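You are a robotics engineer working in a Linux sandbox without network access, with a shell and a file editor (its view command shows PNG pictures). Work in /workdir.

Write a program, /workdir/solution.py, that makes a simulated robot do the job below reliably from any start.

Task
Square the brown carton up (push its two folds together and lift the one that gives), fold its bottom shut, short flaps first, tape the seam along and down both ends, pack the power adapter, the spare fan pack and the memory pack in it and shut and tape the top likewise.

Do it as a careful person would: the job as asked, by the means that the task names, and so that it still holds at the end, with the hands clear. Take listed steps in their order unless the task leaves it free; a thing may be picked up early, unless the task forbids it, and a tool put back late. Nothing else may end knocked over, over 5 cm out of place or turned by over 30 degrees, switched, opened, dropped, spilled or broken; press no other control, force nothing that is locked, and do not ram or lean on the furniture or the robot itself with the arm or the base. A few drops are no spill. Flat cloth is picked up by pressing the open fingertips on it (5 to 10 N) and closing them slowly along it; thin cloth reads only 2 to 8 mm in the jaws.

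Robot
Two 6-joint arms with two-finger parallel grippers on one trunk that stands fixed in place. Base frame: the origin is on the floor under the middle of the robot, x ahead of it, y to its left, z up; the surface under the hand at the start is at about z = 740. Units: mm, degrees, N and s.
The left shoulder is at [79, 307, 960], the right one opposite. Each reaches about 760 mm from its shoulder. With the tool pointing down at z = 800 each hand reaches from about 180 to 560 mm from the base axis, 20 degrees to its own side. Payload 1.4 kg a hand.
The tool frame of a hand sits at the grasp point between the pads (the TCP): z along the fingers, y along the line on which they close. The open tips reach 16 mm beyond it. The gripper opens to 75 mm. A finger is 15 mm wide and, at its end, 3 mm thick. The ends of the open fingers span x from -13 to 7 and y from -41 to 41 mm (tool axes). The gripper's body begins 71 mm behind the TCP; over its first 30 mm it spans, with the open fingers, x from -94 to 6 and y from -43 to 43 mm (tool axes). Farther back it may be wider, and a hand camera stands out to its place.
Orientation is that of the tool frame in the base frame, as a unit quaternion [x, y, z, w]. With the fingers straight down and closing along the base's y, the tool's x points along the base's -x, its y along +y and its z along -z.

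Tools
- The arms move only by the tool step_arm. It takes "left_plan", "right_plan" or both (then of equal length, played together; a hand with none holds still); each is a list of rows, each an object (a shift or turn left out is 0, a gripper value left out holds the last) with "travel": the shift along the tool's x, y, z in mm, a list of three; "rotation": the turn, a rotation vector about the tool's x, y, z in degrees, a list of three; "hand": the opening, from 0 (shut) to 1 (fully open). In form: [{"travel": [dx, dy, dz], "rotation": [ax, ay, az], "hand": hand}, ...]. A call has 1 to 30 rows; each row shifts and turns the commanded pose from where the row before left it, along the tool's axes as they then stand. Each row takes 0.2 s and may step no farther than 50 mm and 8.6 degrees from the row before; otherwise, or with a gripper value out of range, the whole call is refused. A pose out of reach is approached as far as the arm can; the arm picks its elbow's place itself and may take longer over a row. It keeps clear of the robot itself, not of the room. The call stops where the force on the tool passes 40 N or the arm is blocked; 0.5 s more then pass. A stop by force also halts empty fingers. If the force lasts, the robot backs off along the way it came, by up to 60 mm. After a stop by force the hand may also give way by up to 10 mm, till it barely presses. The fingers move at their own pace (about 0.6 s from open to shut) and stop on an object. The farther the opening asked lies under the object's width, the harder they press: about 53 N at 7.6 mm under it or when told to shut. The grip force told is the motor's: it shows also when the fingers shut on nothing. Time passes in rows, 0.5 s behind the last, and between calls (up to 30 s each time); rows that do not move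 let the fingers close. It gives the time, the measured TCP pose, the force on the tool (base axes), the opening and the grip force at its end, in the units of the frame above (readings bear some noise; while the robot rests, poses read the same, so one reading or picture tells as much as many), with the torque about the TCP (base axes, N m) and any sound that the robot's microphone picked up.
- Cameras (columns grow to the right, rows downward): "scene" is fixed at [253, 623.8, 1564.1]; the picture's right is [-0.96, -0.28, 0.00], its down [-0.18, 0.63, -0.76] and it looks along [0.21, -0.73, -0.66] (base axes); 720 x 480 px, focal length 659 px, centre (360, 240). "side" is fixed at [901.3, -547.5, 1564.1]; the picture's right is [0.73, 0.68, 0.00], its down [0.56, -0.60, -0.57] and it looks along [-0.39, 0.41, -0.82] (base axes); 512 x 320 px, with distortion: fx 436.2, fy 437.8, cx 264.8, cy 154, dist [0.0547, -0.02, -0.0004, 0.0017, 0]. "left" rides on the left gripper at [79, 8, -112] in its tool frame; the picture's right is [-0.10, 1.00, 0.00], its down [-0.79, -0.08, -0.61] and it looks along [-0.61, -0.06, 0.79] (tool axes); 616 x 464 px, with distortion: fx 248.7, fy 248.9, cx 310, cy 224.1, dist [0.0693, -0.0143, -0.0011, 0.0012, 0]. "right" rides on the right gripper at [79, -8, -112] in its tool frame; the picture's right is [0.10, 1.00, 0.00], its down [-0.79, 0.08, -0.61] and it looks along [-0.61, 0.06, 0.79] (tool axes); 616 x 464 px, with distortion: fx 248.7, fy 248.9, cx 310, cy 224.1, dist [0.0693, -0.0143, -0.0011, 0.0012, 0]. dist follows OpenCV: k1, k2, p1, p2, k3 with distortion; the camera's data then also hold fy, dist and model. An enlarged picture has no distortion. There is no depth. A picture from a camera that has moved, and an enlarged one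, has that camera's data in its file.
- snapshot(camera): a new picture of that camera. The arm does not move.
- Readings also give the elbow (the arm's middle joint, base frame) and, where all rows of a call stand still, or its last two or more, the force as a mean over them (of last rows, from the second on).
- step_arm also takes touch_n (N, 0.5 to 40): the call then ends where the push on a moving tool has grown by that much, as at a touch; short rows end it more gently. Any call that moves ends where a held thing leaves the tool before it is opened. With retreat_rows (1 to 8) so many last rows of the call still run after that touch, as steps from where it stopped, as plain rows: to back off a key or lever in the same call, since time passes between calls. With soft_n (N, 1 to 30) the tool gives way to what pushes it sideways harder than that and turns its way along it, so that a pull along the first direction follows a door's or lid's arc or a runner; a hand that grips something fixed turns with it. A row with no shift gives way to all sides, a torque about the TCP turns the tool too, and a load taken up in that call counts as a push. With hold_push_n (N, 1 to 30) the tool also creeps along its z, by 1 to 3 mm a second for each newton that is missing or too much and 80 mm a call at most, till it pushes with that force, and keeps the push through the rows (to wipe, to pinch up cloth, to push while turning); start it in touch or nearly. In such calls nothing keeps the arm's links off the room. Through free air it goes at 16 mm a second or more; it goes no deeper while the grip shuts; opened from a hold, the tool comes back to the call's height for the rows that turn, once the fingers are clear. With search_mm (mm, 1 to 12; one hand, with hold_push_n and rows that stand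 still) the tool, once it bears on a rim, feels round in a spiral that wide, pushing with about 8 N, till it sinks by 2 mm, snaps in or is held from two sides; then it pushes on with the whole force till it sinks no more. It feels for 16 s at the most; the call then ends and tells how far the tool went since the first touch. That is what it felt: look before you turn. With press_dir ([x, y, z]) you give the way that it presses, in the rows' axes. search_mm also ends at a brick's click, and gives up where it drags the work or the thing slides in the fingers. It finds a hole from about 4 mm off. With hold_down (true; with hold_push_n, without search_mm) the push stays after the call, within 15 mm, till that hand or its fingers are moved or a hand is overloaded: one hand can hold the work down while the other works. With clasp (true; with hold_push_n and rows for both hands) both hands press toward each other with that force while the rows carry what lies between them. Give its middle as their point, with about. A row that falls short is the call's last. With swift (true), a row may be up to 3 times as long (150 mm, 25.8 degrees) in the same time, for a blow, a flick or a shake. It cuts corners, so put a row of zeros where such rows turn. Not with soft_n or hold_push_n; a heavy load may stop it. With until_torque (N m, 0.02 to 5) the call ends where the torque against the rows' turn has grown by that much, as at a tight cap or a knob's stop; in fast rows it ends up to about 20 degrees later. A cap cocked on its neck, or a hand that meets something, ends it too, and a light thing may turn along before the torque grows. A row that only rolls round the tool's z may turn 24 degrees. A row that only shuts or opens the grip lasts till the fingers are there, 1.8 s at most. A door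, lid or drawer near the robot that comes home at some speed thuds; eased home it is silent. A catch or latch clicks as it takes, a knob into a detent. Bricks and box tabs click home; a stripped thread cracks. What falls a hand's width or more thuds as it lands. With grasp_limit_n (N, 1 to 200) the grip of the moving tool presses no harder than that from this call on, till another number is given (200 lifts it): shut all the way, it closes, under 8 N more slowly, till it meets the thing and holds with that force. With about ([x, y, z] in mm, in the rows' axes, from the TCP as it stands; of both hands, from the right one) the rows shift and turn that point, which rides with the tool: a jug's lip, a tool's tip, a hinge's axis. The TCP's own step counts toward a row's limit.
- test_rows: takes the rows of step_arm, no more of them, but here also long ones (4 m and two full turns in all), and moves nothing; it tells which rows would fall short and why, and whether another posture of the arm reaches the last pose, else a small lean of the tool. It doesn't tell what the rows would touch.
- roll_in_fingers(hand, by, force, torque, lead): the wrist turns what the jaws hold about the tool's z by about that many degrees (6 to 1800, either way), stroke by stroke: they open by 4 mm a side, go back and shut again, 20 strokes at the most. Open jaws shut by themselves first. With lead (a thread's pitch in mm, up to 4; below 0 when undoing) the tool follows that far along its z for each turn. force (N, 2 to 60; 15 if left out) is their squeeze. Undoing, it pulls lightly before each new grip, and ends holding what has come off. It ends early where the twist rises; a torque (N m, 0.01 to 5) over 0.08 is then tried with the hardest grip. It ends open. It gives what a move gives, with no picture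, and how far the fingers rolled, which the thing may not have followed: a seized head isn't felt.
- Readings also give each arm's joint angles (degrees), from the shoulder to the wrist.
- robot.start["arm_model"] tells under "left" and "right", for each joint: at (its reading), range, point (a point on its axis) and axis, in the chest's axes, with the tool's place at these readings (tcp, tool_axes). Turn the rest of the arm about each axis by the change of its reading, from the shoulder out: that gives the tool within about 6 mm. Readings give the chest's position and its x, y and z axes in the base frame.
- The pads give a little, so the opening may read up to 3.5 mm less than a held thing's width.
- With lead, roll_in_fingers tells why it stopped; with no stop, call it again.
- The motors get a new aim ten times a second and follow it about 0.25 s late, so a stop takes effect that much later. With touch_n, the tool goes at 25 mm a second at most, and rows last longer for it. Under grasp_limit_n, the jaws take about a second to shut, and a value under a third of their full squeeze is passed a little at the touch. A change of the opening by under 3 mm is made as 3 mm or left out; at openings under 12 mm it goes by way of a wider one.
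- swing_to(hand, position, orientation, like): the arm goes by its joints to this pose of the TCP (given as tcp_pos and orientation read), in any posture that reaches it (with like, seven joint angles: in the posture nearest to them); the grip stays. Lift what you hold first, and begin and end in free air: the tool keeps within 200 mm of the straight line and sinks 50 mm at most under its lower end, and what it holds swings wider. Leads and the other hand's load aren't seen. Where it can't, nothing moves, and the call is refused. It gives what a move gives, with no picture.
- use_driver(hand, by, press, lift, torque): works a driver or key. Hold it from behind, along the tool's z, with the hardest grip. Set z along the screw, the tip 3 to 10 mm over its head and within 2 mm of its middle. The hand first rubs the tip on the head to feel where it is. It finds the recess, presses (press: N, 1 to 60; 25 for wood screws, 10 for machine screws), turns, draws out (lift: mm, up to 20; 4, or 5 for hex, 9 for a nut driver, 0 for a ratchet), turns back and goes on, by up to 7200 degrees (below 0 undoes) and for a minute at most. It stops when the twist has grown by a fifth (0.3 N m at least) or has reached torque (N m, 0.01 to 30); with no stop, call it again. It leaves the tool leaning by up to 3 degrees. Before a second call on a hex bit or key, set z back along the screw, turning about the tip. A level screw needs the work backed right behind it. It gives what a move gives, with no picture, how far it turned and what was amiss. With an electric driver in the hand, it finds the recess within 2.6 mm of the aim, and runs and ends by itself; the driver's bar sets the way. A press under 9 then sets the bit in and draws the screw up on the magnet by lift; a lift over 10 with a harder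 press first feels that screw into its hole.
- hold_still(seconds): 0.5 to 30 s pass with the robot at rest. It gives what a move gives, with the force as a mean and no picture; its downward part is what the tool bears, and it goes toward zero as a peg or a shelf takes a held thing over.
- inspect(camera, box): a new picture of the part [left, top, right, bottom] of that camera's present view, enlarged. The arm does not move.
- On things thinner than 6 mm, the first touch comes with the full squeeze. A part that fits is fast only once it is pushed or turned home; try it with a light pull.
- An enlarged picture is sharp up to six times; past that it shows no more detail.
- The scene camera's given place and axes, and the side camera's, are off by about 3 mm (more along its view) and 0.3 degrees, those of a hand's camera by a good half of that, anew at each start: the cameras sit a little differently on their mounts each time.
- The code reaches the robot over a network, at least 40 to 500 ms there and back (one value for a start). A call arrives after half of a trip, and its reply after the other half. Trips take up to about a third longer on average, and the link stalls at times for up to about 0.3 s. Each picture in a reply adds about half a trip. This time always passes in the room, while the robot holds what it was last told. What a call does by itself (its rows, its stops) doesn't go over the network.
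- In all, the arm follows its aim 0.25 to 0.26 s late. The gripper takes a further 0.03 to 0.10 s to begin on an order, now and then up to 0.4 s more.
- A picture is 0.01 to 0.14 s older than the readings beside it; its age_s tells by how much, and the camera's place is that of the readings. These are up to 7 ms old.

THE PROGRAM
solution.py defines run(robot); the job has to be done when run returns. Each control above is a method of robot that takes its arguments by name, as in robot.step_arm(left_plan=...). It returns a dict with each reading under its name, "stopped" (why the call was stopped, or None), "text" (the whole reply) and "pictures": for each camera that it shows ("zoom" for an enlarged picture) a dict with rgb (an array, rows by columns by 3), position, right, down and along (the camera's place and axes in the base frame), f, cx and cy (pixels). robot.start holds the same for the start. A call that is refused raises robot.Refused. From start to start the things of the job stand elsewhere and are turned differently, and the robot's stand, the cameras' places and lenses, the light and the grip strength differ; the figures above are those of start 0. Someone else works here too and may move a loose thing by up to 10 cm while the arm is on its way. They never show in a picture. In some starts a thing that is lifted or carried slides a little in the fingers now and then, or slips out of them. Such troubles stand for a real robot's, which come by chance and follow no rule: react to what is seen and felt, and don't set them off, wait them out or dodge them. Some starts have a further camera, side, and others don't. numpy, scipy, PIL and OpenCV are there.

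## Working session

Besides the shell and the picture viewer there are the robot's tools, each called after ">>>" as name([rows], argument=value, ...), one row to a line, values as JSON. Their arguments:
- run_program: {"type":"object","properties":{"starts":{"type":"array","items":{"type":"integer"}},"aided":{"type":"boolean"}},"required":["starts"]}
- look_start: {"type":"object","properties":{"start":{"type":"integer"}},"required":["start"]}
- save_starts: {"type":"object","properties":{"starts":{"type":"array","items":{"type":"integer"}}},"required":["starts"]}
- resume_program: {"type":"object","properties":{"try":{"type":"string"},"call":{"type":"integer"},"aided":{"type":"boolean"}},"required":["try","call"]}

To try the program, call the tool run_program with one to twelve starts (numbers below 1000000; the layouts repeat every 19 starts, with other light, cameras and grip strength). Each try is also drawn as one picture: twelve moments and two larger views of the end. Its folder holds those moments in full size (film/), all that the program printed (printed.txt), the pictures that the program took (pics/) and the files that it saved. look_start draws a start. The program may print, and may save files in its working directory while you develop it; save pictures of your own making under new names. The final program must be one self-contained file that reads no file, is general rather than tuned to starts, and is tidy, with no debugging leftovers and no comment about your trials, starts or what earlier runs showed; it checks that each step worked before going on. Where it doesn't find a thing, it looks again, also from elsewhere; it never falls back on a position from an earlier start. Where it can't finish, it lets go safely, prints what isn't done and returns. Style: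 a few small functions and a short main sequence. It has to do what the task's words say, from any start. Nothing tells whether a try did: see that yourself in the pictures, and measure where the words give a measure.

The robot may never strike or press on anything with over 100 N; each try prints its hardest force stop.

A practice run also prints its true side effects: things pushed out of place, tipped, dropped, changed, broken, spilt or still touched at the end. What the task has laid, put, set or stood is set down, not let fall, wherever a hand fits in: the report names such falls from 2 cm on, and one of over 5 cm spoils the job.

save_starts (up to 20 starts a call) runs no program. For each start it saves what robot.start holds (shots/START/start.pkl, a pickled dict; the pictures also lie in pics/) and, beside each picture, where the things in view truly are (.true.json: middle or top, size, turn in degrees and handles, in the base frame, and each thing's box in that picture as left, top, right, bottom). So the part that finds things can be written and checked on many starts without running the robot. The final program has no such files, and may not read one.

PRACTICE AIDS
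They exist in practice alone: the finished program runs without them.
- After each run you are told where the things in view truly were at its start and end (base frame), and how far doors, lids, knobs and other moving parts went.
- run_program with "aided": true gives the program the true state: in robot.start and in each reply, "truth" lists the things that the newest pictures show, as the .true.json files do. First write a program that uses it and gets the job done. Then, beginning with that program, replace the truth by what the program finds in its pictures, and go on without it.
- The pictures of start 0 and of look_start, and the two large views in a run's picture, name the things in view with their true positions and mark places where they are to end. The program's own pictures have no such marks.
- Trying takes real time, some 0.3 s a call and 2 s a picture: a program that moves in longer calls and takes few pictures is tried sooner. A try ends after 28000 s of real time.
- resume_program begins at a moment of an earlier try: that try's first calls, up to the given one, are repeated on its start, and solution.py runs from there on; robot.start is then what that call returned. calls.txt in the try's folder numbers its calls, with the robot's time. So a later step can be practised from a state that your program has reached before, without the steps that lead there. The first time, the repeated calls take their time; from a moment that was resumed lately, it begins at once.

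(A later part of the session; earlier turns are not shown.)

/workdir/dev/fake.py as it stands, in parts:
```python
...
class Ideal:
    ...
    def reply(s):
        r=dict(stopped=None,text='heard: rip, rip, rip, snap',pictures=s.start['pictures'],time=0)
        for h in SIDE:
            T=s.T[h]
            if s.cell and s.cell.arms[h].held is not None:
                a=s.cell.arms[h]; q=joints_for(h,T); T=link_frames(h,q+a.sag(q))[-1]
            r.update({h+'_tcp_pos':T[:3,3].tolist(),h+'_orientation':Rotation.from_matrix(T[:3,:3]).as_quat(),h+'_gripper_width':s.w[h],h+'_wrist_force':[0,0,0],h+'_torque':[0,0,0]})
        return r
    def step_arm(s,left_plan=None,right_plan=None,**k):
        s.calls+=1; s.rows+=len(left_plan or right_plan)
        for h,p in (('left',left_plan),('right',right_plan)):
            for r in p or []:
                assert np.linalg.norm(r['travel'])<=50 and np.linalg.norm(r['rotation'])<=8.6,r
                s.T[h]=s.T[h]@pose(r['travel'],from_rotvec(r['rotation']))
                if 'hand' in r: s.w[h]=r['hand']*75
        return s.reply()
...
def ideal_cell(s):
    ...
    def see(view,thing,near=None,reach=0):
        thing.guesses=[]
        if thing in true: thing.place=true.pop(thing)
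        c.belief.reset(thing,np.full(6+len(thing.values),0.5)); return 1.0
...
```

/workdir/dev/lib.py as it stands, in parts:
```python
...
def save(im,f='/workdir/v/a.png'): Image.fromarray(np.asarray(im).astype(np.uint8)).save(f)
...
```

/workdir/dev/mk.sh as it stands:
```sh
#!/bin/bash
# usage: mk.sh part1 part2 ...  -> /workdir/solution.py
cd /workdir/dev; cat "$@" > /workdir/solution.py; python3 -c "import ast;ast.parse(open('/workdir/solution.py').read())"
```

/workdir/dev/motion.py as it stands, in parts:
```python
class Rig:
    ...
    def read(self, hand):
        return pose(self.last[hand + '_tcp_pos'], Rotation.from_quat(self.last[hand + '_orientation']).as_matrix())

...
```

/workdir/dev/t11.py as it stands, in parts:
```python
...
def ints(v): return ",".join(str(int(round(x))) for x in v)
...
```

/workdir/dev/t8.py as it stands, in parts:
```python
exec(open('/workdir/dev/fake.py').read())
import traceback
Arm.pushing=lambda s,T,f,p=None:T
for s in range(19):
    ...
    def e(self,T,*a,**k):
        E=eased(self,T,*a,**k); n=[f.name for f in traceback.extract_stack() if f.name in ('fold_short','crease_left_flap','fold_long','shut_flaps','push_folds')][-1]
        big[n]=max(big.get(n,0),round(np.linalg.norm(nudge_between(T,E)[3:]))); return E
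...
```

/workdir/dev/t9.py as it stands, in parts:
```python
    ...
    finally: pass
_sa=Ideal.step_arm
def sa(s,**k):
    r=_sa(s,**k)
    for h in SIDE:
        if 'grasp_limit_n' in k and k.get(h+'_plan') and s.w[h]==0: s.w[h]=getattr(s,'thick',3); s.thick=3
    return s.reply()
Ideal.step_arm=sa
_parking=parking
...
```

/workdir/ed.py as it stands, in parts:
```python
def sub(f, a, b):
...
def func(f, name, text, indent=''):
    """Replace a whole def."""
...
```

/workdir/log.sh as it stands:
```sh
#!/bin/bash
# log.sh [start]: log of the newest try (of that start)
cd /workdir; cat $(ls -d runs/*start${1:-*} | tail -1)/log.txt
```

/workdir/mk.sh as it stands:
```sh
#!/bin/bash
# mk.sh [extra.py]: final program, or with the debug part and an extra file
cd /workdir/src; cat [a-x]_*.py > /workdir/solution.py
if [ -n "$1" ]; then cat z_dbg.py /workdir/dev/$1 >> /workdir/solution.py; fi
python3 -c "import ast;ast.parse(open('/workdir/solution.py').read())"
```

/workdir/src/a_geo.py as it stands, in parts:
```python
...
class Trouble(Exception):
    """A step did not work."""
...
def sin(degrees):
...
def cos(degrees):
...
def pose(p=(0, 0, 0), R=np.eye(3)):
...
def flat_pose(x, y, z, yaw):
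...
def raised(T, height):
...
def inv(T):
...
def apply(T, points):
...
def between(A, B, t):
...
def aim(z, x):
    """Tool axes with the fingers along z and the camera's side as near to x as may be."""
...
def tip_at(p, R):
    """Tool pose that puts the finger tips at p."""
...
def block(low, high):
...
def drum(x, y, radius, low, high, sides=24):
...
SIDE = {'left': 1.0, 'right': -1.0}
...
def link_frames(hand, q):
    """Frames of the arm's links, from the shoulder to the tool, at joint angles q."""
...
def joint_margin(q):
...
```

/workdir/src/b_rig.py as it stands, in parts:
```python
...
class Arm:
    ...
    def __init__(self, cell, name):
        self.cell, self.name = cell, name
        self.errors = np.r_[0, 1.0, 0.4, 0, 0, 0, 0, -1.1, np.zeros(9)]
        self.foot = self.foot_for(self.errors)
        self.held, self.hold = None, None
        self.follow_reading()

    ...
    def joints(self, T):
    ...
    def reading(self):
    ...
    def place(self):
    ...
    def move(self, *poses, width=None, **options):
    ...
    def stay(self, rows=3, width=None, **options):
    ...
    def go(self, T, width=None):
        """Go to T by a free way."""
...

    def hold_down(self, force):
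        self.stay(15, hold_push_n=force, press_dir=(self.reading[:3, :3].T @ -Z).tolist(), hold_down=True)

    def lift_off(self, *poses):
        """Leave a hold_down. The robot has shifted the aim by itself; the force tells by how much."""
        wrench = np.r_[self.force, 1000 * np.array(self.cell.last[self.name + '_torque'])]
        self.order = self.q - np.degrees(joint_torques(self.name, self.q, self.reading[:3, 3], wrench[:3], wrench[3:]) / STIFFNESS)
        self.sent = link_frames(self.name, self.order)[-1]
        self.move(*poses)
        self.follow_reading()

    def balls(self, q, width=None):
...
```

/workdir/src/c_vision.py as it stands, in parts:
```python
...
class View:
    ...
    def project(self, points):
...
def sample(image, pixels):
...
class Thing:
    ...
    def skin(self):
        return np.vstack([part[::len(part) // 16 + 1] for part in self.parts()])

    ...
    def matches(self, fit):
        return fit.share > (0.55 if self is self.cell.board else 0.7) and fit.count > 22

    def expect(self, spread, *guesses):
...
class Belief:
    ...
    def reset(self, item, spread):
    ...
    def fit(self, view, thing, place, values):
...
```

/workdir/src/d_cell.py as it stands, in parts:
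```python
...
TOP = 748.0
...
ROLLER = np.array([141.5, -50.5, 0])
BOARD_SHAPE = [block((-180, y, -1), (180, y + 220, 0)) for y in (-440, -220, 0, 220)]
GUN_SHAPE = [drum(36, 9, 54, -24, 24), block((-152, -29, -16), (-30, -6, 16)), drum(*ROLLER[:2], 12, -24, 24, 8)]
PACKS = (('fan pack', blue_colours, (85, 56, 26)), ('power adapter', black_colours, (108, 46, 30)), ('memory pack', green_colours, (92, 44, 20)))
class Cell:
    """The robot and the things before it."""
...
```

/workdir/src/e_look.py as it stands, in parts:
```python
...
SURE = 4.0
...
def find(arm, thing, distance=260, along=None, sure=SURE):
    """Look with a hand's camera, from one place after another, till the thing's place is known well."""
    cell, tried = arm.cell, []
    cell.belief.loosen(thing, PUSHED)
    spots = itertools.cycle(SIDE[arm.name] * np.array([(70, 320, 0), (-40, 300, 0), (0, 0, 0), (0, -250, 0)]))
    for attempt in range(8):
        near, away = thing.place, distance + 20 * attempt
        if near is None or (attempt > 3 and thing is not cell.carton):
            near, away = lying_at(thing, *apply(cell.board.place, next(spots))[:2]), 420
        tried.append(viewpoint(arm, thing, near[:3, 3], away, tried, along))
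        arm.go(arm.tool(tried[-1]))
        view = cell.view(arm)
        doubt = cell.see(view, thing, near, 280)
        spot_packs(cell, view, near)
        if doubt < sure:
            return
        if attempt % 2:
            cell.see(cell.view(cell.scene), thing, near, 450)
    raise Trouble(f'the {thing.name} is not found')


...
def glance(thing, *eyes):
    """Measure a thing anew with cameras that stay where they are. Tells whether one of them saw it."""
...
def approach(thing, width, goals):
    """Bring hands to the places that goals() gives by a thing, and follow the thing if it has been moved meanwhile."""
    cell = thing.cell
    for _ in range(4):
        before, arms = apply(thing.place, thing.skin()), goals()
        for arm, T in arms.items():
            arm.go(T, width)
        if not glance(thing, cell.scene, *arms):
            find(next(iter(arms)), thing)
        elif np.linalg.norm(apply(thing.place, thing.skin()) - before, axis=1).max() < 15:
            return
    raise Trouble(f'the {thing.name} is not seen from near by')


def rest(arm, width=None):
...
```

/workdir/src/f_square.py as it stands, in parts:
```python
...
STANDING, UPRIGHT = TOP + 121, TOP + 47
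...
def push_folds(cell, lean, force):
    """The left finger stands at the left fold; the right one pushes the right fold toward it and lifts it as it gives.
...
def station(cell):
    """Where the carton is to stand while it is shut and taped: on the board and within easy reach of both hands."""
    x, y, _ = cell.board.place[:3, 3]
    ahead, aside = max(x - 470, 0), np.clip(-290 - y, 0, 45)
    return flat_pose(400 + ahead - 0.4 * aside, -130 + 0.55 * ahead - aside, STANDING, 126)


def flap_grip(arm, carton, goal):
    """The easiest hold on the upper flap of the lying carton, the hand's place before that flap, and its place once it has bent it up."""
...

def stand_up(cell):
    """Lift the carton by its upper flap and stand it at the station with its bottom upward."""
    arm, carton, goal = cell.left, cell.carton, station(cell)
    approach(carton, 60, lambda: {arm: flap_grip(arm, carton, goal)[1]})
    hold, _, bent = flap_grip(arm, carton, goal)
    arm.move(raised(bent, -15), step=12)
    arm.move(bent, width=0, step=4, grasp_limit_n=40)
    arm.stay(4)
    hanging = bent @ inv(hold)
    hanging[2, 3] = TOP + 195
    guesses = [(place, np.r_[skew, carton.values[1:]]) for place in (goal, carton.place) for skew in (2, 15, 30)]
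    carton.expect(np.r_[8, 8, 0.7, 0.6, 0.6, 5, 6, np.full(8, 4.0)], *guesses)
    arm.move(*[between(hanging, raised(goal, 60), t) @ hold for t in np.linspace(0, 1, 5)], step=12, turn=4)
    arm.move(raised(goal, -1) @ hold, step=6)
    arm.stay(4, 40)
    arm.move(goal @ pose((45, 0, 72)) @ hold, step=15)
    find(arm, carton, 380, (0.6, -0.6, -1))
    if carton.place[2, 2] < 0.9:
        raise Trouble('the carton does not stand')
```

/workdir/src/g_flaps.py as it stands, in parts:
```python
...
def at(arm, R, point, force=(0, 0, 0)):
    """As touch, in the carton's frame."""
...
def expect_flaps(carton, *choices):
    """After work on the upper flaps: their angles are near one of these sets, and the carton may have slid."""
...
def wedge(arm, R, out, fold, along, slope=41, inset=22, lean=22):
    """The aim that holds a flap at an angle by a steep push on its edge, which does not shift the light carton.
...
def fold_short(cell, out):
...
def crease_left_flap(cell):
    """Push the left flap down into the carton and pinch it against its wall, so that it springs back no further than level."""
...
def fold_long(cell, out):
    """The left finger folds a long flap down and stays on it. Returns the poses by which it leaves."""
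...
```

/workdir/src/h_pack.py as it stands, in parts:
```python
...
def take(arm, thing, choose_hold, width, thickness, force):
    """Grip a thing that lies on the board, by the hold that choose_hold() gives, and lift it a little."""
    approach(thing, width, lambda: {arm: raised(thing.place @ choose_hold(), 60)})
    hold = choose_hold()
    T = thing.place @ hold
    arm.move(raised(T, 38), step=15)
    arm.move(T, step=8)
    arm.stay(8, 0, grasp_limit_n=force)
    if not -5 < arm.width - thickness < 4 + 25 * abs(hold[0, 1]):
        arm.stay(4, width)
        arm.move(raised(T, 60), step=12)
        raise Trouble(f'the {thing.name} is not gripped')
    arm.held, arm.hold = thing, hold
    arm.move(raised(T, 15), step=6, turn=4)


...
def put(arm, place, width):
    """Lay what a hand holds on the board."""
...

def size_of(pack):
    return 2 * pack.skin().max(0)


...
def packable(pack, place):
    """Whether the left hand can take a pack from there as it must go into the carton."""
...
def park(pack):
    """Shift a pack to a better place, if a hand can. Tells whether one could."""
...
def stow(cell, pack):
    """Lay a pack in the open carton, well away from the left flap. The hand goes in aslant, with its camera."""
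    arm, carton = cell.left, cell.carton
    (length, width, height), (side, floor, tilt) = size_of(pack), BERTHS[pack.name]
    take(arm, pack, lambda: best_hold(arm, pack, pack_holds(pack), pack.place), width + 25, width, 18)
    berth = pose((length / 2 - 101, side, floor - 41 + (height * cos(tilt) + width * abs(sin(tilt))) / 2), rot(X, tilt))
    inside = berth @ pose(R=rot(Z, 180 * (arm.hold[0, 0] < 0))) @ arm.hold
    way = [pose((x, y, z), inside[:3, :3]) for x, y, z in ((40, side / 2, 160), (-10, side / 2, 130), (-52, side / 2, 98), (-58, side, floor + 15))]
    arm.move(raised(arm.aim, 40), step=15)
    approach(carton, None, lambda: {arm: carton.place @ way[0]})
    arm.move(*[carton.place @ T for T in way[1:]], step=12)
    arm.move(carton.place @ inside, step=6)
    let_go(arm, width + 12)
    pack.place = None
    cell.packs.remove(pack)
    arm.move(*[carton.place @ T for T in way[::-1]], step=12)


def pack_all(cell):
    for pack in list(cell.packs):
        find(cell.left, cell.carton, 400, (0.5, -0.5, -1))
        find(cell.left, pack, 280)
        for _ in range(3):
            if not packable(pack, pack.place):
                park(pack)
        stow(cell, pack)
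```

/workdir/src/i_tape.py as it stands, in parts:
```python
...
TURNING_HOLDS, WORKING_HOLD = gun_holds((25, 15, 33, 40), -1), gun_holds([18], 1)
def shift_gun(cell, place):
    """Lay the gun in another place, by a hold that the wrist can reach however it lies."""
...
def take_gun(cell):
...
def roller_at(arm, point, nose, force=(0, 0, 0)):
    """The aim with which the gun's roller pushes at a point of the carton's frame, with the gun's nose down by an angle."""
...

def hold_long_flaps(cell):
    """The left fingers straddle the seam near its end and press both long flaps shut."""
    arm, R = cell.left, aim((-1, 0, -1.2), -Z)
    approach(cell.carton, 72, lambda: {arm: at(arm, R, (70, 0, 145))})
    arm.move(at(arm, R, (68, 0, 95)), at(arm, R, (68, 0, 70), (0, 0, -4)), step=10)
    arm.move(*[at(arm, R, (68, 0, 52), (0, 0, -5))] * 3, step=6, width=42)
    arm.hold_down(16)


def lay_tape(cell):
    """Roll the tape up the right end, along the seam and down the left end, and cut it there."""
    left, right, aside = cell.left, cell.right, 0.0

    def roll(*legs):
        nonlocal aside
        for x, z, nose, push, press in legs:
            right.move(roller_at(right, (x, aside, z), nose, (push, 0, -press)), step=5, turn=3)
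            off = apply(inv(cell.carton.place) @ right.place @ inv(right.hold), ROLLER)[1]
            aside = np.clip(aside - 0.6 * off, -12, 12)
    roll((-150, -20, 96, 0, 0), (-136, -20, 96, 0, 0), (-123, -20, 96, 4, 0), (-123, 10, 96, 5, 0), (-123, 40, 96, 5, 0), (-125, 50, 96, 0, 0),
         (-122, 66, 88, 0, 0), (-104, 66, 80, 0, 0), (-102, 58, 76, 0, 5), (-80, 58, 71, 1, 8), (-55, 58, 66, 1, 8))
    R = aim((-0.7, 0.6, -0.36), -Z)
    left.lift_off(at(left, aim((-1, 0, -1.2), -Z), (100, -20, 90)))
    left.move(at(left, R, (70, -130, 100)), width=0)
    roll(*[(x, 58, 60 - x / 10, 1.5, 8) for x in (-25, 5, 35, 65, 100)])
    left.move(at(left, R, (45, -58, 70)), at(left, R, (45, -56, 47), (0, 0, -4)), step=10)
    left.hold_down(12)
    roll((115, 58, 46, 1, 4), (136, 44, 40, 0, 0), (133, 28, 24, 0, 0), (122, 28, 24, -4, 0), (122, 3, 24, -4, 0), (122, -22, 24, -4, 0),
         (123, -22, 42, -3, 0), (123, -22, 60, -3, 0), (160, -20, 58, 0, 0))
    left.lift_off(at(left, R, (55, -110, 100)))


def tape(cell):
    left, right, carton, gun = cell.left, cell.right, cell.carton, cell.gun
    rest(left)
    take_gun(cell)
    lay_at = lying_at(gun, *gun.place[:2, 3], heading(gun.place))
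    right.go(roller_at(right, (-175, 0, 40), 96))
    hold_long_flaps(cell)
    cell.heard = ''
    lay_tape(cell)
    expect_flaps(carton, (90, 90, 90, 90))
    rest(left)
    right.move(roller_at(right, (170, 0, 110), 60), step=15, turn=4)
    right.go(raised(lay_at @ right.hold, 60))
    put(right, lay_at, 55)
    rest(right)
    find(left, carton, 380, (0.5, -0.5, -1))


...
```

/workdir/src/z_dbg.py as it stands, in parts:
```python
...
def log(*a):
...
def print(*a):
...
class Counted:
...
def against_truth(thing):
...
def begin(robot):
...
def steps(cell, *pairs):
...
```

```bash
cd /workdir && python3 - <<'EOF'
exec(open('/workdir/ed.py').read())
sub('d_cell.py',"GUN_SHAPE = [drum(36, 9, 54, -24, 24), block((-152, -29, -16), (-30, -6, 16)), drum(*ROLLER[:2], 12, -24, 24, 8)]",
"GUN_SHAPE = [drum(36, 9, 54, -24, 26), drum(*ROLLER[:2], 12, -24, 24, 8),\n             np.vstack([block((-152, -29, -13), (-23, -7, 14)), block((-152, -26, -16), (-23, -10, 17))])]")
sub('c_vision.py',"part[::len(part) // 16 + 1]","part[::len(part) // 20 * 2 + 1]")
sub('c_vision.py',"return fit.share > (0.55 if self is self.cell.board else 0.7) and fit.count > 22","return fit.share > {self.cell.board: 0.55, self.cell.gun: 0.63}.get(self, 0.7) and fit.count > 22")
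EOF
tail -3 runs/070_start9/calls.txt | cut -c1-300
cat > /tmp/t.py <<'EOF'
exec(open('/workdir/dev/fake.py').read())
c=ideal_cell(15); L=c.left
for st in (flat_pose(495,-80,STANDING,127),flat_pose(408,-126,STANDING,126),flat_pose(495,-80,UPRIGHT,127)):
  print(st[:3,3])
  for d,up in (((-0.7,0.6,-0.36),-1),((-0.5,0.7,-0.5),-1),((-0.66,0.56,-0.5),-1),((-0.6,0.5,-0.62),-1),((-0.55,0.45,-0.7),1),((-0.66,0.56,-0.5),1)):
    q=L.joints(st@tip_at((45,-56,47),aim(d,up*Z))); print('  ',d,up,q.round(),round(joint_margin(q)))
EOF
python3 /tmp/t.py; grep -rh "robot's body" runs/*/log.txt runs/*/printed.txt | cut -c1-200 | sort | uniq -c | head
```

```text
173 370.8 s step_arm
174 374.3 s step_arm
175 375.1 s step_arm
[495. -80. 869.]
   (-0.7, 0.6, -0.36) -1 [ 19.  44.  75.  26.  26. -53.] 24
   (-0.5, 0.7, -0.5) -1 [ 20.  75.   9.  92.  30. -85.] -15
   (-0.66, 0.56, -0.5) -1 [ 21.  45.  67.  40.  34. -58.] 32
   (-0.6, 0.5, -0.62) -1 [ 23.  47.  58.  51.  42. -59.] 34
   (-0.55, 0.45, -0.7) 1 [ 18.  48.  68.  48.  46. 112.] 6
   (-0.66, 0.56, -0.5) 1 [ 16.  49.  76.  33.  32. 114.] 4
[ 408. -126.  869.]
   (-0.7, 0.6, -0.36) -1 [ 28.  30. 101.   3.  31. -39.] 29
   (-0.5, 0.7, -0.5) -1 [ 29.  42.  71.  49.  31. -69.] 29
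   (-0.66, 0.56, -0.5) -1 [ 30.  30.  93.  19.  39. -45.] 37
   (-0.6, 0.5, -0.62) -1 [ 33.  32.  85.  31.  46. -48.] 44
   (-0.55, 0.45, -0.7) 1 [ 28.  33.  94.  30.  49. 123.] -5
   (-0.66, 0.56, -0.5) 1 [ 25.  35. 103.   9.  36. 128.] -10
[495. -80. 795.]
   (-0.7, 0.6, -0.36) -1 [ 19.  50.  82.  14.  26. -53.] 24
   (-0.5, 0.7, -0.5) -1 [ 20.  69.  38.  69.  30. -84.] 14
   (-0.66, 0.56, -0.5) -1 [ 21.  50.  75.  27.  34. -57.] 32
   (-0.6, 0.5, -0.62) -1 [ 23.  51.  69.  36.  42. -59.] 40
   (-0.55, 0.45, -0.7) 1 [ 18.  54.  75.  36.  46. 112.] 6
   (-0.66, 0.56, -0.5) 1 [ 16.  58.  79.  22.  32. 114.] 4
      1       [12] right hand out of reach, approached as far as the arm can: row 16 (row 16: the arm would meet the robot's body; short by 6.0 mm and 7.0 degrees)
      1       [13] right hand out of reach, approached as far as the arm can: row 1 (row 1: the arm would meet the robot's body; short by 14.0 mm and 6.0 degrees)
      1       [15] right hand out of reach, approached as far as the arm can: row 1 (row 1: the arm would meet the robot's body; short by 30.0 mm and 4.0 degrees)
      1       [175] left hand out of reach, approached as far as the arm can: row 1 (row 1: the arm would meet the robot's body; short by 0.0 mm and 0.0 degrees)
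      1       [17] right hand out of reach, approached as far as the arm can: row 1 (row 1: the arm would meet the robot's body; short by 28.0 mm and 6.0 degrees)
      1       [20] right hand out of reach, approached as far as the arm can: row 9 (row 9: the arm would meet the robot's body; short by 3.0 mm and 7.0 degrees)
      1       [22] right hand out of reach, approached as far as the arm can: row 1 (row 1: the arm would meet the robot's body; short by 15.0 mm and 6.0 degrees)
      1       [25] right hand out of reach, approached as far as the arm can: row 5 (row 5: the arm would meet the robot's body; short by 3.0 mm and 5.0 degrees)
      1       [27] right hand out of reach, approached as far as the arm can: row 1 (row 1: the arm would meet the robot's body; short by 31.0 mm and 6.0 degrees)
      1 ["left hand out of reach, approached as far as the arm can: row 1 (row 1: the arm would meet the robot's body; short by 10.0 mm and 2.0 degrees)"]
```

```bash
cd /workdir && python3 -c "
from PIL import Image
im=Image.open('runs/070_start9/film.png'); im.crop((0,400,1280,1000)).save('v/a.png')"; ./log.sh 9 | tail -36 | head -17 | cut -c1-110; grep -l "robot's body" runs/*/log.txt runs/*/printed.txt
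```

```text
      [166] heard: rip
[166] r -52,-1,59 F-1,-1,6 w22 | 495,-80,869 y127 t0 2,94,90,90,90
[167] l 97,-15,83 F1,-1,-1 w41 | 496,-80,869 y127 t0 2,94,90,90,90
[168] l 64,-128,107 F2,4,-2 | 496,-80,869 y127 t0 2,94,90,90,90
      [169] heard: rip
[169] r -16,-1,59 F-1,0,5 w22 | 496,-80,869 y127 t0 2,94,90,90,90
      [170] heard: rip
[170] r 17,0,59 F-1,-1,5 w22 | 496,-80,869 y127 t0 2,94,90,90,90
      [171] heard: rip
[171] r 46,0,59 F0,0,4 w22 | 496,-80,869 y127 t0 2,94,90,90,90
      [172] heard: rip
[172] r 74,0,59 F-1,1,3 w22 | 496,-80,869 y127 t0 2,94,90,90,90
      [173] heard: rip
[173] r 104,-4,60 F-1,0,4 w22 | 491,-74,874 y128 t3 2,94,90,90,90
[174] l 42,-60,55 F-2,-1,4 | 495,-80,869 y127 t0 2,94,90,90,90
      [175] left hand out of reach, approached as far as the arm can: row 1 (row 1: the arm would meet the rob
[175] l 42,-60,54 F0,0,5 | 495,-80,869 y127 t0 2,94,90,90,90
runs/056_start15/log.txt
runs/056_start2/log.txt
runs/056_start6/log.txt
runs/058_start0/log.txt
runs/070_start9/log.txt
```

View /workdir/v/a.png

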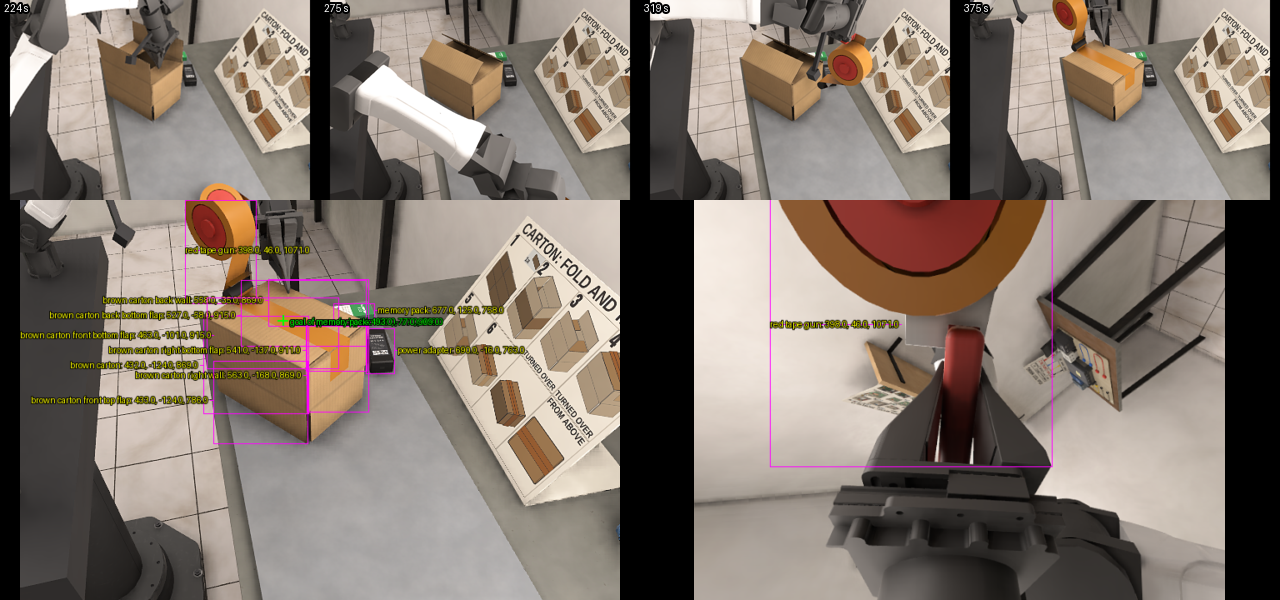

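```bash
cd /workdir && cat > dev/x4.py <<'EOF'
def run(robot):
    cell = Cell(Counted(robot)); L, R = cell.left, cell.right; A = L.reading[:3, :3].T
    log(L.q, R.q, L.reading[:3, 3], R.reading[:3, 3], cell.last['left_elbow'], cell.last['right_elbow'])
    for d in ((0, 0, 0), (0, 0, -5), (0, 0, -15), (0, 0, -40), (0, 0, 15), (0, -15, 0), (0, 15, 0), (15, 0, 0), (-15, 0, 0)):
        log(d, robot.test_rows(left_plan=[{'travel': (A @ d).tolist()}])['text'][:170].replace('\n', ' '))
    for k in range(2):
        r = robot.step_arm(left_plan=[{'travel': [0, 0, 0]}] * 15, hold_push_n=12, press_dir=(A @ -Z).tolist(), hold_down=True)
        log([l[:150] for l in r['text'].split('\n') if 'reach' in l or 'force' in l[:20] or 'time' in l])
EOF
./mk.sh x4.py
```

```text
(no output)
```

>>> resume_program(try="070_start9", call=174)

```text
start 9: the program ran to its end; ended at 376 s after 11 calls; force stops 0; side effects: parcel back bottom is still touched; pk gun is still touched; picture: runs/071_start9/film.png
truly, at the start (base frame, mm): brown carton middle [526.0, -183.0, 750.0], turned -90.0 degrees; power adapter middle [690.0, -16.0, 763.0], turned -9.0 degrees; brown carton inside top [486.0, -183.0, 826.0], turned -90.0 degrees; spare fan pack middle [429.0, -16.0, 761.0], turned -115.0 degrees; memory pack middle [677.0, 125.0, 758.0], turned -95.0 degrees; brown carton left bottom flap middle [446.0, -148.0, 756.0], turned to 0.0 degrees (shut 90.0, open 0.0); brown carton front bottom flap middle [442.0, -183.0, 750.0], turned to 0.0 degrees (shut 90.0, open 0.0); brown carton back bottom flap middle [443.0, -333.0, 759.0], turned to 0.0 degrees (shut 90.0, open 0.0); brown carton left wall middle [526.0, -148.0, 756.0], turned to 2.0 degrees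 (shut 90.0, open 0.0); brown carton right bottom flap middle [447.0, -368.0, 752.0], turned to -0.0 degrees (shut 90.0, open 0.0); brown carton back wall middle [526.0, -333.0, 759.0], turned to 178.0 degrees (shut 90.0, open 0.0); grey work board middle [556.0, -258.0, 744.0], turned -90.0 degrees; brown carton right wall middle [526.0, -368.0, 752.0], turned to 2.0 degrees (shut 90.0, open 0.0); brown carton left top flap middle [606.0, -148.0, 756.0], turned to 0.0 degrees (shut 90.0, open 0.0); brown carton front top flap middle [610.0, -183.0, 750.0], turned to 0.0 degrees (shut 90.0, open 0.0); brown carton back top flap middle [610.0, -333.0, 759.0], turned to 0.0 degrees (shut 90.0, open 0.0)
truly, at the end (base frame, mm): brown carton middle [432.0, -124.0, 869.0], turned -53.0 degrees; power adapter middle [690.0, -16.0, 763.0], turned -9.0 degrees; brown carton inside top [493.0, -77.0, 909.0], turned -53.0 degrees; spare fan pack middle [432.0, 125.0, 761.0], turned -115.0 degrees; memory pack middle [677.0, 125.0, 758.0], turned -95.0 degrees; brown carton back bottom flap middle [527.0, -58.0, 915.0], turned to 90.3 degrees (shut 90.0, open 0.0); brown carton left bottom flap middle [449.0, -21.0, 909.0], turned to 93.5 degrees (shut 90.0, open 0.0); brown carton back wall middle [558.0, -35.0, 869.0], turned to 92.0 degrees (shut 90.0, open 0.0); red tape gun middle [398.0, 46.0, 1071.0], turned -50.0 degrees; brown carton left wall middle [427.0, 10.0, 869.0], turned to 88.0 degrees (shut 90.0, open 0.0); brown carton front bottom flap middle [463.0, -101.0, 915.0], turned to 90.3 degrees (shut 90.0, open 0.0); brown carton right bottom flap middle [541.0, -137.0, 911.0], turned to 90.0 degrees (shut 90.0, open 0.0); brown carton back top flap middle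 [557.0, -35.0, 786.0], turned to 1.8 degrees (shut 90.0, open 0.0); brown carton left top flap middle [427.0, 10.0, 790.0], turned to 0.0 degrees (shut 90.0, open 0.0); brown carton right wall middle [563.0, -168.0, 869.0], turned to 88.0 degrees (shut 90.0, open 0.0); brown carton front top flap middle [433.0, -124.0, 786.0], turned to 0.3 degrees (shut 90.0, open 0.0)
truly, parts that move: brown carton left bottom flap turns from 90 (shut) to 0 (open) degrees: 0 at the start, 0 to 172 on the way, 93.5 at the end; brown carton front bottom flap turns from 90 (shut) to 0 (open) degrees: 0 at the start, -4.2 to 90.4 on the way, 90.3 at the end; brown carton back bottom flap turns from 90 (shut) to 0 (open) degrees: 0 at the start, -12.9 to 90.3 on the way, 90.3 at the end; brown carton left wall turns from 90 (shut) to 0 (open) degrees: 2 at the start, 2 to 135 on the way, 88 at the end; brown carton right bottom flap turns from 90 (shut) to 0 (open) degrees: -0 at the start, -0 to 105.2 on the way, 90 at the end; brown carton back wall turns from 90 (shut) to 0 (open) degrees: 178 at the start, 45 to 178 on the way, 92 at the end; brown carton right wall turns from 90 (shut) to 0 (open) degrees: 2 at the start, 2 to 135 on the way, 88 at the end; brown carton left top flap turns from 90 (shut) to 0 (open) degrees: 0 at the start, 0 to 0 on the way, 0 at the end
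```

```bash
cd /workdir && ./log.sh 9 | cut -c1-330
```

```text
[ 18.7  43.6  73.5  28.   25.8 -56.2] [ 64.5   6.1 104.2  -4.1 125.7 -29.4] [519.6   3.7 931.8] [ 368.6   81.1 1102.3] [251.0, 235.0, 1151.0] [81.1, -256.1, 1221.8]
(0, 0, 0) every row is in reach
(0, 0, -5) left hand would fall short: row 1 (row 1: the arm would meet the other arm; short by 5.0 mm and 0.0 degrees; no clear posture reaches the last pose from here; it does wit
(0, 0, -15) left hand would fall short: row 1 (row 1: the arm would meet the other arm; short by 15.0 mm and 0.0 degrees; no clear posture reaches the last pose from here; it does wi
(0, 0, -40) left hand would fall short: row 1 (row 1: the arm would meet the other arm; short by 39.0 mm and 0.0 degrees; no clear posture reaches the last pose from here; it does wi
(0, 0, 15) every row is in reach
(0, -15, 0) left hand would fall short: row 1 (row 1: the arm would meet the other arm; short by 15.0 mm and 0.0 degrees; no clear posture reaches the last pose from here; it does wi
(0, 15, 0) every row is in reach
(15, 0, 0) left hand would fall short: row 1 (row 1: the arm would meet the other arm; short by 15.0 mm and 0.0 degrees; no clear posture reaches the last pose from here; it does wi
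(-15, 0, 0) every row is in reach
['time: 375.5', 'left_wrist_force: [0.1, 0.6, 4.6]', 'left_grip_force: 44.1', "left hand out of reach, approached as far as the arm can: row 1 (row 1: the arm would meet the robot's body; short by 0.0 mm and 0.0 degrees)", 'right_wrist_force: [0.3, -0.8, 3.2]', 'right_grip_force: 57.6']
['time: 376.2', 'left_wrist_force: [3.0, -0.6, 5.1]', 'left_grip_force: 44.9', "left hand out of reach, approached as far as the arm can: row 1 (row 1: the arm would meet the robot's body; short by 0.0 mm and 0.0 degrees)", 'right_wrist_force: [-0.2, -0.2, 3.7]', 'right_grip_force: 57.9']
```

```bash
cd /workdir && cat > dev/t12.py <<'EOF'
exec(open('/workdir/dev/fake.py').read())
c=ideal_cell(15); c.see(None,c.gun); L,Rr=c.left,c.right; Rr.held,Rr.hold=c.gun,WORKING_HOLD[0]; c.carton.values=np.zeros(9)
legs=[(-25,58,62),(35,58,56),(65,58,53),(100,58,50),(115,58,46),(125,51,43),(136,44,40),(135,36,32),(133,28,24),(122,28,24),(122,-8,24),(123,-8,42),(123,-8,60),(160,-8,58)]
def upper(arm,q): return apply(link_frames(arm.name,q)[0],[(0,0,z) for z in range(0,265,44)])
def test(x0,y0,yaw,opts):
    out={k:[99,99,99] for k in opts}; jr=99
    for h in (STANDING,UPRIGHT):
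        st=c.carton.place=flat_pose(x0,y0,h,yaw)
        qs=Rr.joints(np.array([roller_at(Rr,np.array((x,0,z)),n) for x,z,n in legs+[(-175,40,96),(-150,-10,96),(-122,66,88)]])); jr=min(jr,joint_margin(qs).min())
        m,r=Rr.balls(qs[:-3],22); gun=np.zeros(len(r),bool); gun[42:42+len(c.gun.skin())]=True
        for k in opts:
            x,az,el=k; R=aim((cos(az)*cos(el),sin(az)*cos(el),-sin(el)),-Z); q=L.joints(st@tip_at((x,-56,47),R)); a,b=L.balls(q,0)
            a=np.vstack([a,upper(L,q)]); b=np.r_[b,[36]*7]; d=(cdist(m.reshape(-1,3),a)-b).reshape(len(m),len(r),-1)-r[:,None]
            out[k]=np.minimum(out[k],[d[:,~gun].min(),d[:,gun][...,42:].min(),joint_margin(q)]).astype(int)
    return int(jr),out
opts=[(x,az,el) for x in (45,75) for az in (125,140,155) for el in (21,32)]
for x0,y0 in ((400,-130),(434,-111),(486,-83),(486,-120),(382,-175)):
    for yaw in (126,132,138,144):
        jr,o=test(x0,y0,yaw,opts); k=max(o,key=lambda k:min(o[k][0]-15,o[k][1],2*o[k][2]))
        print(x0,y0,yaw,'jr',jr,'now',o[45,140,21],'best',k,o[k],o[75,140,21])
EOF
python3 dev/t12.py
```

```text
400 -130 126 jr 18 now [51 30 30] best (75, 125, 21) [48 39 19] [52 33 28]
400 -130 132 jr 20 now [69 36 35] best (45, 125, 21) [79 55 23] [52 34 34]
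400 -130 138 jr 22 now [69 36 42] best (45, 125, 21) [80 55 28] [52 34 41]
400 -130 144 jr 17 now [69 36 45] best (45, 125, 21) [80 55 33] [52 34 38]
434 -111 126 jr 22 now [37 17 26] best (75, 140, 21) [47 21 25] [47 21 25]
434 -111 132 jr 25 now [64 36 32] best (75, 125, 32) [60 42 31] [52 34 30]
434 -111 138 jr 23 now [69 36 38] best (45, 125, 21) [80 55 25] [52 34 37]
434 -111 144 jr 15 now [69 36 45] best (45, 125, 21) [80 55 30] [52 34 44]
486 -83 126 jr 28 now [13  1 23] best (75, 140, 21) [29  4 22] [29  4 22]
486 -83 132 jr 31 now [46 19 27] best (75, 140, 21) [52 23 26] [52 23 26]
486 -83 138 jr 17 now [66 36 33] best (45, 125, 21) [67 43 21] [52 34 32]
486 -83 144 jr -2 now [69 36 39] best (45, 125, 21) [80 55 25] [52 34 38]
486 -120 126 jr 29 now [32  7 25] best (75, 140, 21) [50 12 24] [50 12 24]
486 -120 132 jr 26 now [61 27 30] best (75, 125, 21) [58 42 20] [52 33 29]
486 -120 138 jr 9 now [69 36 36] best (45, 125, 21) [80 55 24] [52 34 35]
486 -120 144 jr 4 now [69 36 43] best (45, 125, 21) [80 55 28] [52 34 42]
382 -175 126 jr 15 now [69 36 34] best (45, 125, 21) [80 55 22] [52 34 33]
382 -175 132 jr 17 now [69 36 41] best (45, 125, 21) [80 55 27] [52 34 40]
382 -175 138 jr 15 now [69 36 48] best (45, 125, 21) [80 55 32] [52 34 46]
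382 -175 144 jr 10 now [69 36 44] best (45, 125, 21) [80 55 39] [52 34 40]
```

```bash
cd /workdir && cat > /tmp/e.py <<'EOF'
exec(open('/workdir/ed.py').read())
sub('f_square.py',"STANDING, 126)","STANDING, 133)")
# ---- arm: remember a hold_down, and where a held thing came from
sub('b_rig.py',"self.held, self.hold = None, None\n","self.held, self.hold, self.source, self.pressing = None, None, None, False\n")
sub('b_rig.py',"\n\n\n    def hold_down(self, force):\n","\n\n    def hold_down(self, force):\n        self.pressing = True\n")
sub('b_rig.py',"        self.sent = link_frames(self.name, self.order)[-1]\n","        self.sent, self.pressing = link_frames(self.name, self.order)[-1], False\n")
sub('e_look.py',"        if doubt < sure:\n            return\n","        if doubt < sure:\n            return view\n")
sub('e_look.py',"till the thing's place is known well.\"\"\"","till the thing's place is known well. Returns the last view.\"\"\"")
sub('e_look.py',"            arm.go(T, width)\n        if not glance","            arm.go(T, None if arm.held else width)\n        if not glance")
sub('h_pack.py',"    arm.held, arm.hold = thing, hold\n","    arm.held, arm.hold, arm.source = thing, hold, thing.place\n")
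# ---- standing up
func('f_square.py','square','')
func('f_square.py','stand_up','''
def stand_up(cell):
    """Lift the carton by its upper flap and stand it at the station with its bottom upward."""
    arm, carton, goal = cell.left, cell.carton, station(cell)
    approach(carton, 60, lambda: {arm: flap_grip(arm, carton, goal)[1]})
    hold, before, bent = flap_grip(arm, carton, goal)
    arm.move(raised(bent, -15), step=12)
    carton.expect(np.r_[8, 8, 3, 2, 2, 5, 6, np.full(8, 4.0)],
                  *[(place, np.r_[skew, carton.values[1:]]) for place in (goal, carton.place) for skew in (2, 15, 30)])
    arm.move(bent, width=0, step=4, grasp_limit_n=40)
    arm.stay(4)
    if not 1.5 < arm.width < 7:
        arm.stay(4, 60)
        arm.move(before, step=15)
        raise Trouble('the flap is not gripped')
    arm.held, arm.hold = carton, hold
    hanging = bent @ inv(hold)
    hanging[2, 3] = TOP + 195
    arm.move(*[between(hanging, raised(goal, 60), t) @ hold for t in np.linspace(0, 1, 5)], step=12, turn=4)
    arm.move(raised(goal, -1) @ hold, step=6)
    arm.held = None
    arm.stay(4, 40)
    arm.move(goal @ pose((45, 0, 72)) @ hold, step=15)
    cell.belief.reset(carton, np.r_[8, 8, 0.7, 0.6, 0.6, 5, 6, np.full(8, 4.0)])
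    look_over(cell)


def look_over(cell):
    """Measure the carton anew, from the side that shows its skew if it lies."""
    lying = abs(cell.carton.place[2, 2]) < 0.5
    return find(cell.left, cell.carton, *((340, (1, -0.4, -1), 0.7 * SURE) if lying else (380, (0.5, -0.6, -1))))


def set_up(cell):
    carton, pushes = cell.carton, iter(((3, 22), (0, 24), (3, 24), (6, 25), (-3, 26), (3, 27), (8, 27), (0, 27)))
    while abs(carton.place[2, 2]) < 0.5:
        push = next(pushes, None)
        if push is None:
            raise Trouble('the carton does not stay square and stand')
        if carton.values[0] < 3:
            stand_up(cell)
        else:
            push_folds(cell, *push)
            rest(cell.right)
            look_over(cell)
''')
# ---- flaps
func('g_flaps.py','shut_flaps','''
def fold_long_flaps(cell):
    """While the left finger folds each long flap, the right one holds down the flap that was folded before it."""
    left, right, carton, R = cell.left, cell.right, cell.carton, aim((0, -0.3, -1), Y)
    look_over(cell)
    approach(carton, 0, lambda: {right: at(right, R, (-95, -22, 160))})
    right.move(at(right, R, (-95, -22, 110)), step=15)
    right.move(*[wedge(right, R, -X, fold, -22, 0, 18) for fold in (40, 60, 80, 95)], step=8)
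    leaving = fold_long(cell, Y)
    expect_flaps(carton, (90, 85, 50, 50), (90, 85, 50, carton.values[4]))
    right.move(at(right, R, (-60, -22, 70)), at(right, R, (-60, 25, 70)), wedge(right, R, Y, 90, -60, 0, 24), step=10)
    left.move(*leaving, step=10)
    left.move(*fold_long(cell, -Y), step=10)
    right.move(at(right, R, (-60, 38, 75)), at(right, R, (-60, 50, 150)), step=10)


def shut_flaps(cell):
    """Fold the short flaps, then the long ones over them. These stay ajar till they are taped."""
    carton = cell.carton
    rest(cell.left)
    for _ in range(9):
        left, right, *long = carton.values[1:5]
        if min(long) > 38:
            return
        if left < 15:
            fold_short(cell, X)
            expect_flaps(carton, (30, right, *long))
        elif left < 80:
            crease_left_flap(cell)
            expect_flaps(carton, (90, right, *long))
        elif right < 28:
            fold_short(cell, -X)
            expect_flaps(carton, (left, 45, *long))
        else:
            fold_long_flaps(cell)
        if not glance(carton, cell.scene, cell.right):
            find(cell.right, carton, 380, (0.3, 0.8, -1))
    raise Trouble('the flaps do not stay folded')
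''')
# ---- packing
func('h_pack.py','pack_all','''
def lies_inside(pack):
    """Whether a look down into the carton shows the pack's colour there."""
    cell = pack.cell
    view = find(cell.left, cell.carton, 330, -Z, 2 * SURE)
    spots = np.stack(np.meshgrid(np.arange(-100, 101, 4), np.arange(-66, 67, 4), -15), -1)[:, :, 0]
    pixels = view.project(apply(cell.carton.place, spots))
    area = 16 * (sample(pack.colours(view)[1] * view.inside, pixels) > 0.6).sum()
    return area > 0.12 * np.prod(size_of(pack)[:2])


def pack_all(cell):
    while cell.packs:
        pack = cell.packs[0]
        if pack.place is None and lies_inside(pack):
            cell.packs.remove(pack)
            continue
        find(cell.left, pack, 280)
        for _ in range(3):
            if not packable(pack, pack.place):
                park(pack)
        stow(cell, pack)
''')
sub('h_pack.py',"    pack.place = None\n    cell.packs.remove(pack)\n","    pack.place = None\n")
# ---- taping
func('i_tape.py','hold_long_flaps','''
def hold_long_flaps(cell):
    """The left fingers straddle the seam near its end and press both long flaps shut. The gun waits by the other end."""
    arm, R = cell.left, aim((-1, 0, -1.2), -Z)
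    approach(cell.carton, 72, lambda: {arm: at(arm, R, (70, 0, 145)), cell.right: roller_at(cell.right, (-175, 0, 40), 96)})
    arm.move(at(arm, R, (68, 0, 95)), at(arm, R, (68, 0, 70), (0, 0, -4)), step=10)
    arm.move(*[at(arm, R, (68, 0, 52), (0, 0, -5))] * 3, step=6, width=42)
    arm.hold_down(16)
    if apply(inv(cell.carton.place), arm.tip)[2] > 59:
        raise Trouble('the long flaps do not shut')
''')
func('i_tape.py','lay_tape','''
def lay_tape(cell):
    """Roll the tape up the right end, along the seam and down the left end, and cut it there."""
    left, right, aside = cell.left, cell.right, 0.0
    low = -18 if cell.carton.place[2, 3] > UPRIGHT + 30 else -3

    def roll(*legs):
        nonlocal aside
        for x, z, nose, push, press in legs:
            right.move(roller_at(right, (x, aside, z), nose, (push, 0, -press)), step=5, turn=3)
            off = apply(inv(cell.carton.place) @ right.place @ inv(right.hold), ROLLER)[1]
            aside = np.clip(aside - 0.6 * off, -12, 12)
    roll((-150, low, 96, 0, 0), (-136, low, 96, 0, 0), (-123, low, 96, 4, 0), (-123, 18, 96, 5, 0), (-123, 43, 96, 5, 0), (-125, 50, 96, 0, 0),
         (-122, 66, 88, 0, 0), (-104, 66, 80, 0, 0), (-102, 58, 76, 0, 5), (-80, 58, 71, 1, 8), (-55, 58, 66, 1, 8))
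    R = aim((-0.62, 0.67, -0.41), -Z)
    left.lift_off(at(left, aim((-1, 0, -1.2), -Z), (100, -20, 90)))
    left.move(at(left, R, (75, -90, 90)), width=0)
    left.move(at(left, R, (55, -58, 70)), at(left, R, (55, -56, 47), (0, 0, -4)), step=10)
    left.hold_down(12)
    roll(*[(x, 58, 60 - x / 10, 1.5, 8) for x in (-25, 5, 35, 65, 95)], (108, 58, 46, 1, 4), (136, 44, 40, 0, 0), (133, 30, 24, 0, 0),
         (122, 30, 24, -4, 0), (122, 10, 24, -4, 0), *[(123, low - 3, nose, -3.5, 0) for nose in (24, 42, 60)], (160, low, 58, 0, 0))
    left.lift_off(at(left, R, (65, -110, 100)))
''')
func('i_tape.py','tape','''
def tape_shows(arm):
    """Whether the tape stands out from the card on this hand's half of the seam and down that end."""
    carton, end = arm.cell.carton, SIDE[arm.name]
    view = find(arm, carton, 340, carton.place[:3, :3] @ (-end, 0, -1), 2 * SURE)
    spots = np.array([(end * x, 0, 47.5) for x in range(0, 101, 20)] + [(end * 113.5, 0, z) for z in (36, 24, 12)])
    tints = [np.log(sample(view.rgb, view.project(apply(carton.place, spots + y * Y))[None])[0] + 8) for y in (-36, -13, 13, 36)]
    contrast = np.linalg.norm(tints[1] + tints[2] - tints[0] - tints[3], axis=1) / 2
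    return contrast


def tape(cell):
    left, right, carton = cell.left, cell.right, cell.carton
    rest(left)
    take_gun(cell)
    hold_long_flaps(cell)
    cell.heard = ''
    expect_flaps(carton, (90, 90, 90, 90))
    lay_tape(cell)
    rest(left)
    right.move(roller_at(right, (170, 0, 110), 60), step=15, turn=4)
    put_back(right)
    for arm in (right, left):
        log('TAPE', arm.name, ints(100 * tape_shows(arm)))
        rest(arm)
''')
sub('h_pack.py',"def size_of(pack):",'''def put_back(arm):
    arm.go(raised(arm.source @ arm.hold, 60))
    put(arm, arm.source, min(arm.width + 30, 75))


def size_of(pack):''')
sub('h_pack.py',"    return area > 0.12","    log('INSIDE', pack.name, round(area / np.prod(size_of(pack)[:2]), 2))\n    return area > 0.12")
sub('i_tape.py',"    rest(right)\n    find(left, carton, 380, (0.5, -0.5, -1))","    rest(right)\n    look_over(cell)")
EOF
python3 /tmp/e.py; cat > dev/x2.py <<'EOF'
def taping(cell):
    tape(cell); log('HEARD', cell.heard.count('rip'), cell.heard.count('snap'), against_truth(cell.carton))
def run(robot):
    steps(begin(robot), ('surveyed', survey), ('room', make_room), ('standing', set_up), ('shut', shut_flaps), ('taped', taping),
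          ('turned', turn_over), ('packed', pack_all), ('shut2', shut_flaps), ('taped2', taping), ('home', lambda c: shift_gun(c, c.gun_home)),
          ('end', lambda c: [rest(a) for a in c.arms.values()]))
EOF
./mk.sh x2.py; cat dev/lib.py | head -12
python3 - <<'EOF'
for f in ('t8','t9','t10'):
    p=f'/workdir/dev/{f}.py'; s=open(p).read()
    if 'tape_shows=' not in s:
        s=s.replace("import traceback","log=lambda *a:0; ints=lambda v:''; tape_shows=lambda a:0; lies_inside=lambda p:True\nimport traceback",1) if f!='t10' else s
        if f=='t8': s=s.replace("Arm.pushing=","_sa=Ideal.step_arm\ndef sa(s,**k):\n    _sa(s,**k)\n    if k.get('grasp_limit_n')==40: s.w['left']=3\n    return s.reply()\nIdeal.step_arm=sa\nArm.pushing=",1).replace("'shut_flaps',","'fold_long_flaps','shut_flaps',")
        open(p,'w').write(s)
EOF
(python3 dev/t8.py > /tmp/t8.txt 2>&1 &) ; python3 dev/t10.py 0 2 8 9 16 17 ; python3 dev/t9.py | grep -v " OK [0-9]*$" | cut -c1-300; cut -c1-150 /tmp/t8.txt | sed -n '1p;3p;9p;10p;17p'; grep -c "\]" /tmp/t8.txt; grep "(" /tmp/t8.txt | head -5
```

```text
import glob
for _f in sorted(glob.glob('/workdir/src/[a-x]_*.py')): exec(compile(open(_f).read(),_f,'exec'))
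import pickle,json,time
from PIL import Image
np.set_printoptions(precision=1, suppress=True, linewidth=220)
def load(f):
    f=glob.glob(f)[0] if '*' in f else f
    return pickle.load(open(f,'rb'))
def save(im,f='/workdir/v/a.png'): Image.fromarray(np.asarray(im).astype(np.uint8)).save(f)
def sheet(ims,cols=3,scale=1,f='/workdir/v/a.png'):
    ims=[cv2.resize(i,(int(616*scale),int(464*scale)),interpolation=cv2.INTER_AREA) for i in ims]
    ims+=[0*ims[0]]*(-len(ims)%cols); save(np.vstack([np.hstack(ims[k:k+cols]) for k in range(0,len(ims),cols)]),f)
0 [-34.   3.  18.] take_gr(13, 43) hold_ll(47, 80) lay_tar(26, 9) lay_tal(25, 37) taper(13, 62) turn_ol(21, 33) turn_or(11, 7)
      take_gr(14, 71) lay_tar(28, 8) taper(14, 57)
2 [-2. -0. 48.] take_gr(29, 26) hold_ll(47, 80) lay_tar(21, 0) lay_tal(27, 37) taper(40, 58) turn_ol(15, 32) turn_or(11, -3)
      lay_tar(24, -7)
8 [-34.   3.   6.] take_gr(15, 43) hold_ll(44, 79) lay_tar(18, -16) lay_tal(31, 37) taper(15, 49) turn_ol(11, 28) turn_or(12, 6)
      lay_tar(21, 0)
9 [-34.   2.  30.] take_gr(12, 43) hold_ll(45, 79) lay_tar(33, 9) lay_tal(23, 37) taper(20, 70) turn_ol(28, 39) turn_or(11, 33)
      lay_tar(33, 8)
16 [-19.   1.  36.] take_gr(15, 43) hold_ll(45, 80) lay_tar(33, 9) lay_tal(23, 37) taper(17, 62) turn_ol(28, 39) turn_or(11, 33)
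      lay_tar(33, 8)
17 [-34.   3.  12.] take_gr(14, 43) hold_ll(47, 80) lay_tar(21, 0) lay_tal(27, 37) taper(14, 58) turn_ol(15, 32) turn_or(11, -3)
      lay_tar(24, 9)
0 [0, 17, 18, 10, 0] [7, 7, 0, 0] 1099 96 53 3
2 [7, 17, 18, 7, 0] [5, 5, 0, 0] 1117 96 53 3
8 [0, 17, 18, 5, 0] [5, 0, 0, 0] 1157 99 53 3
9 [7, 23, 22, 20, 0] [14, 11, 10, 0] 1127 97 53 3
16 [15, 23, 22, 20, 0] [14, 11, 10, 0] 1111 96 53 3
19
```

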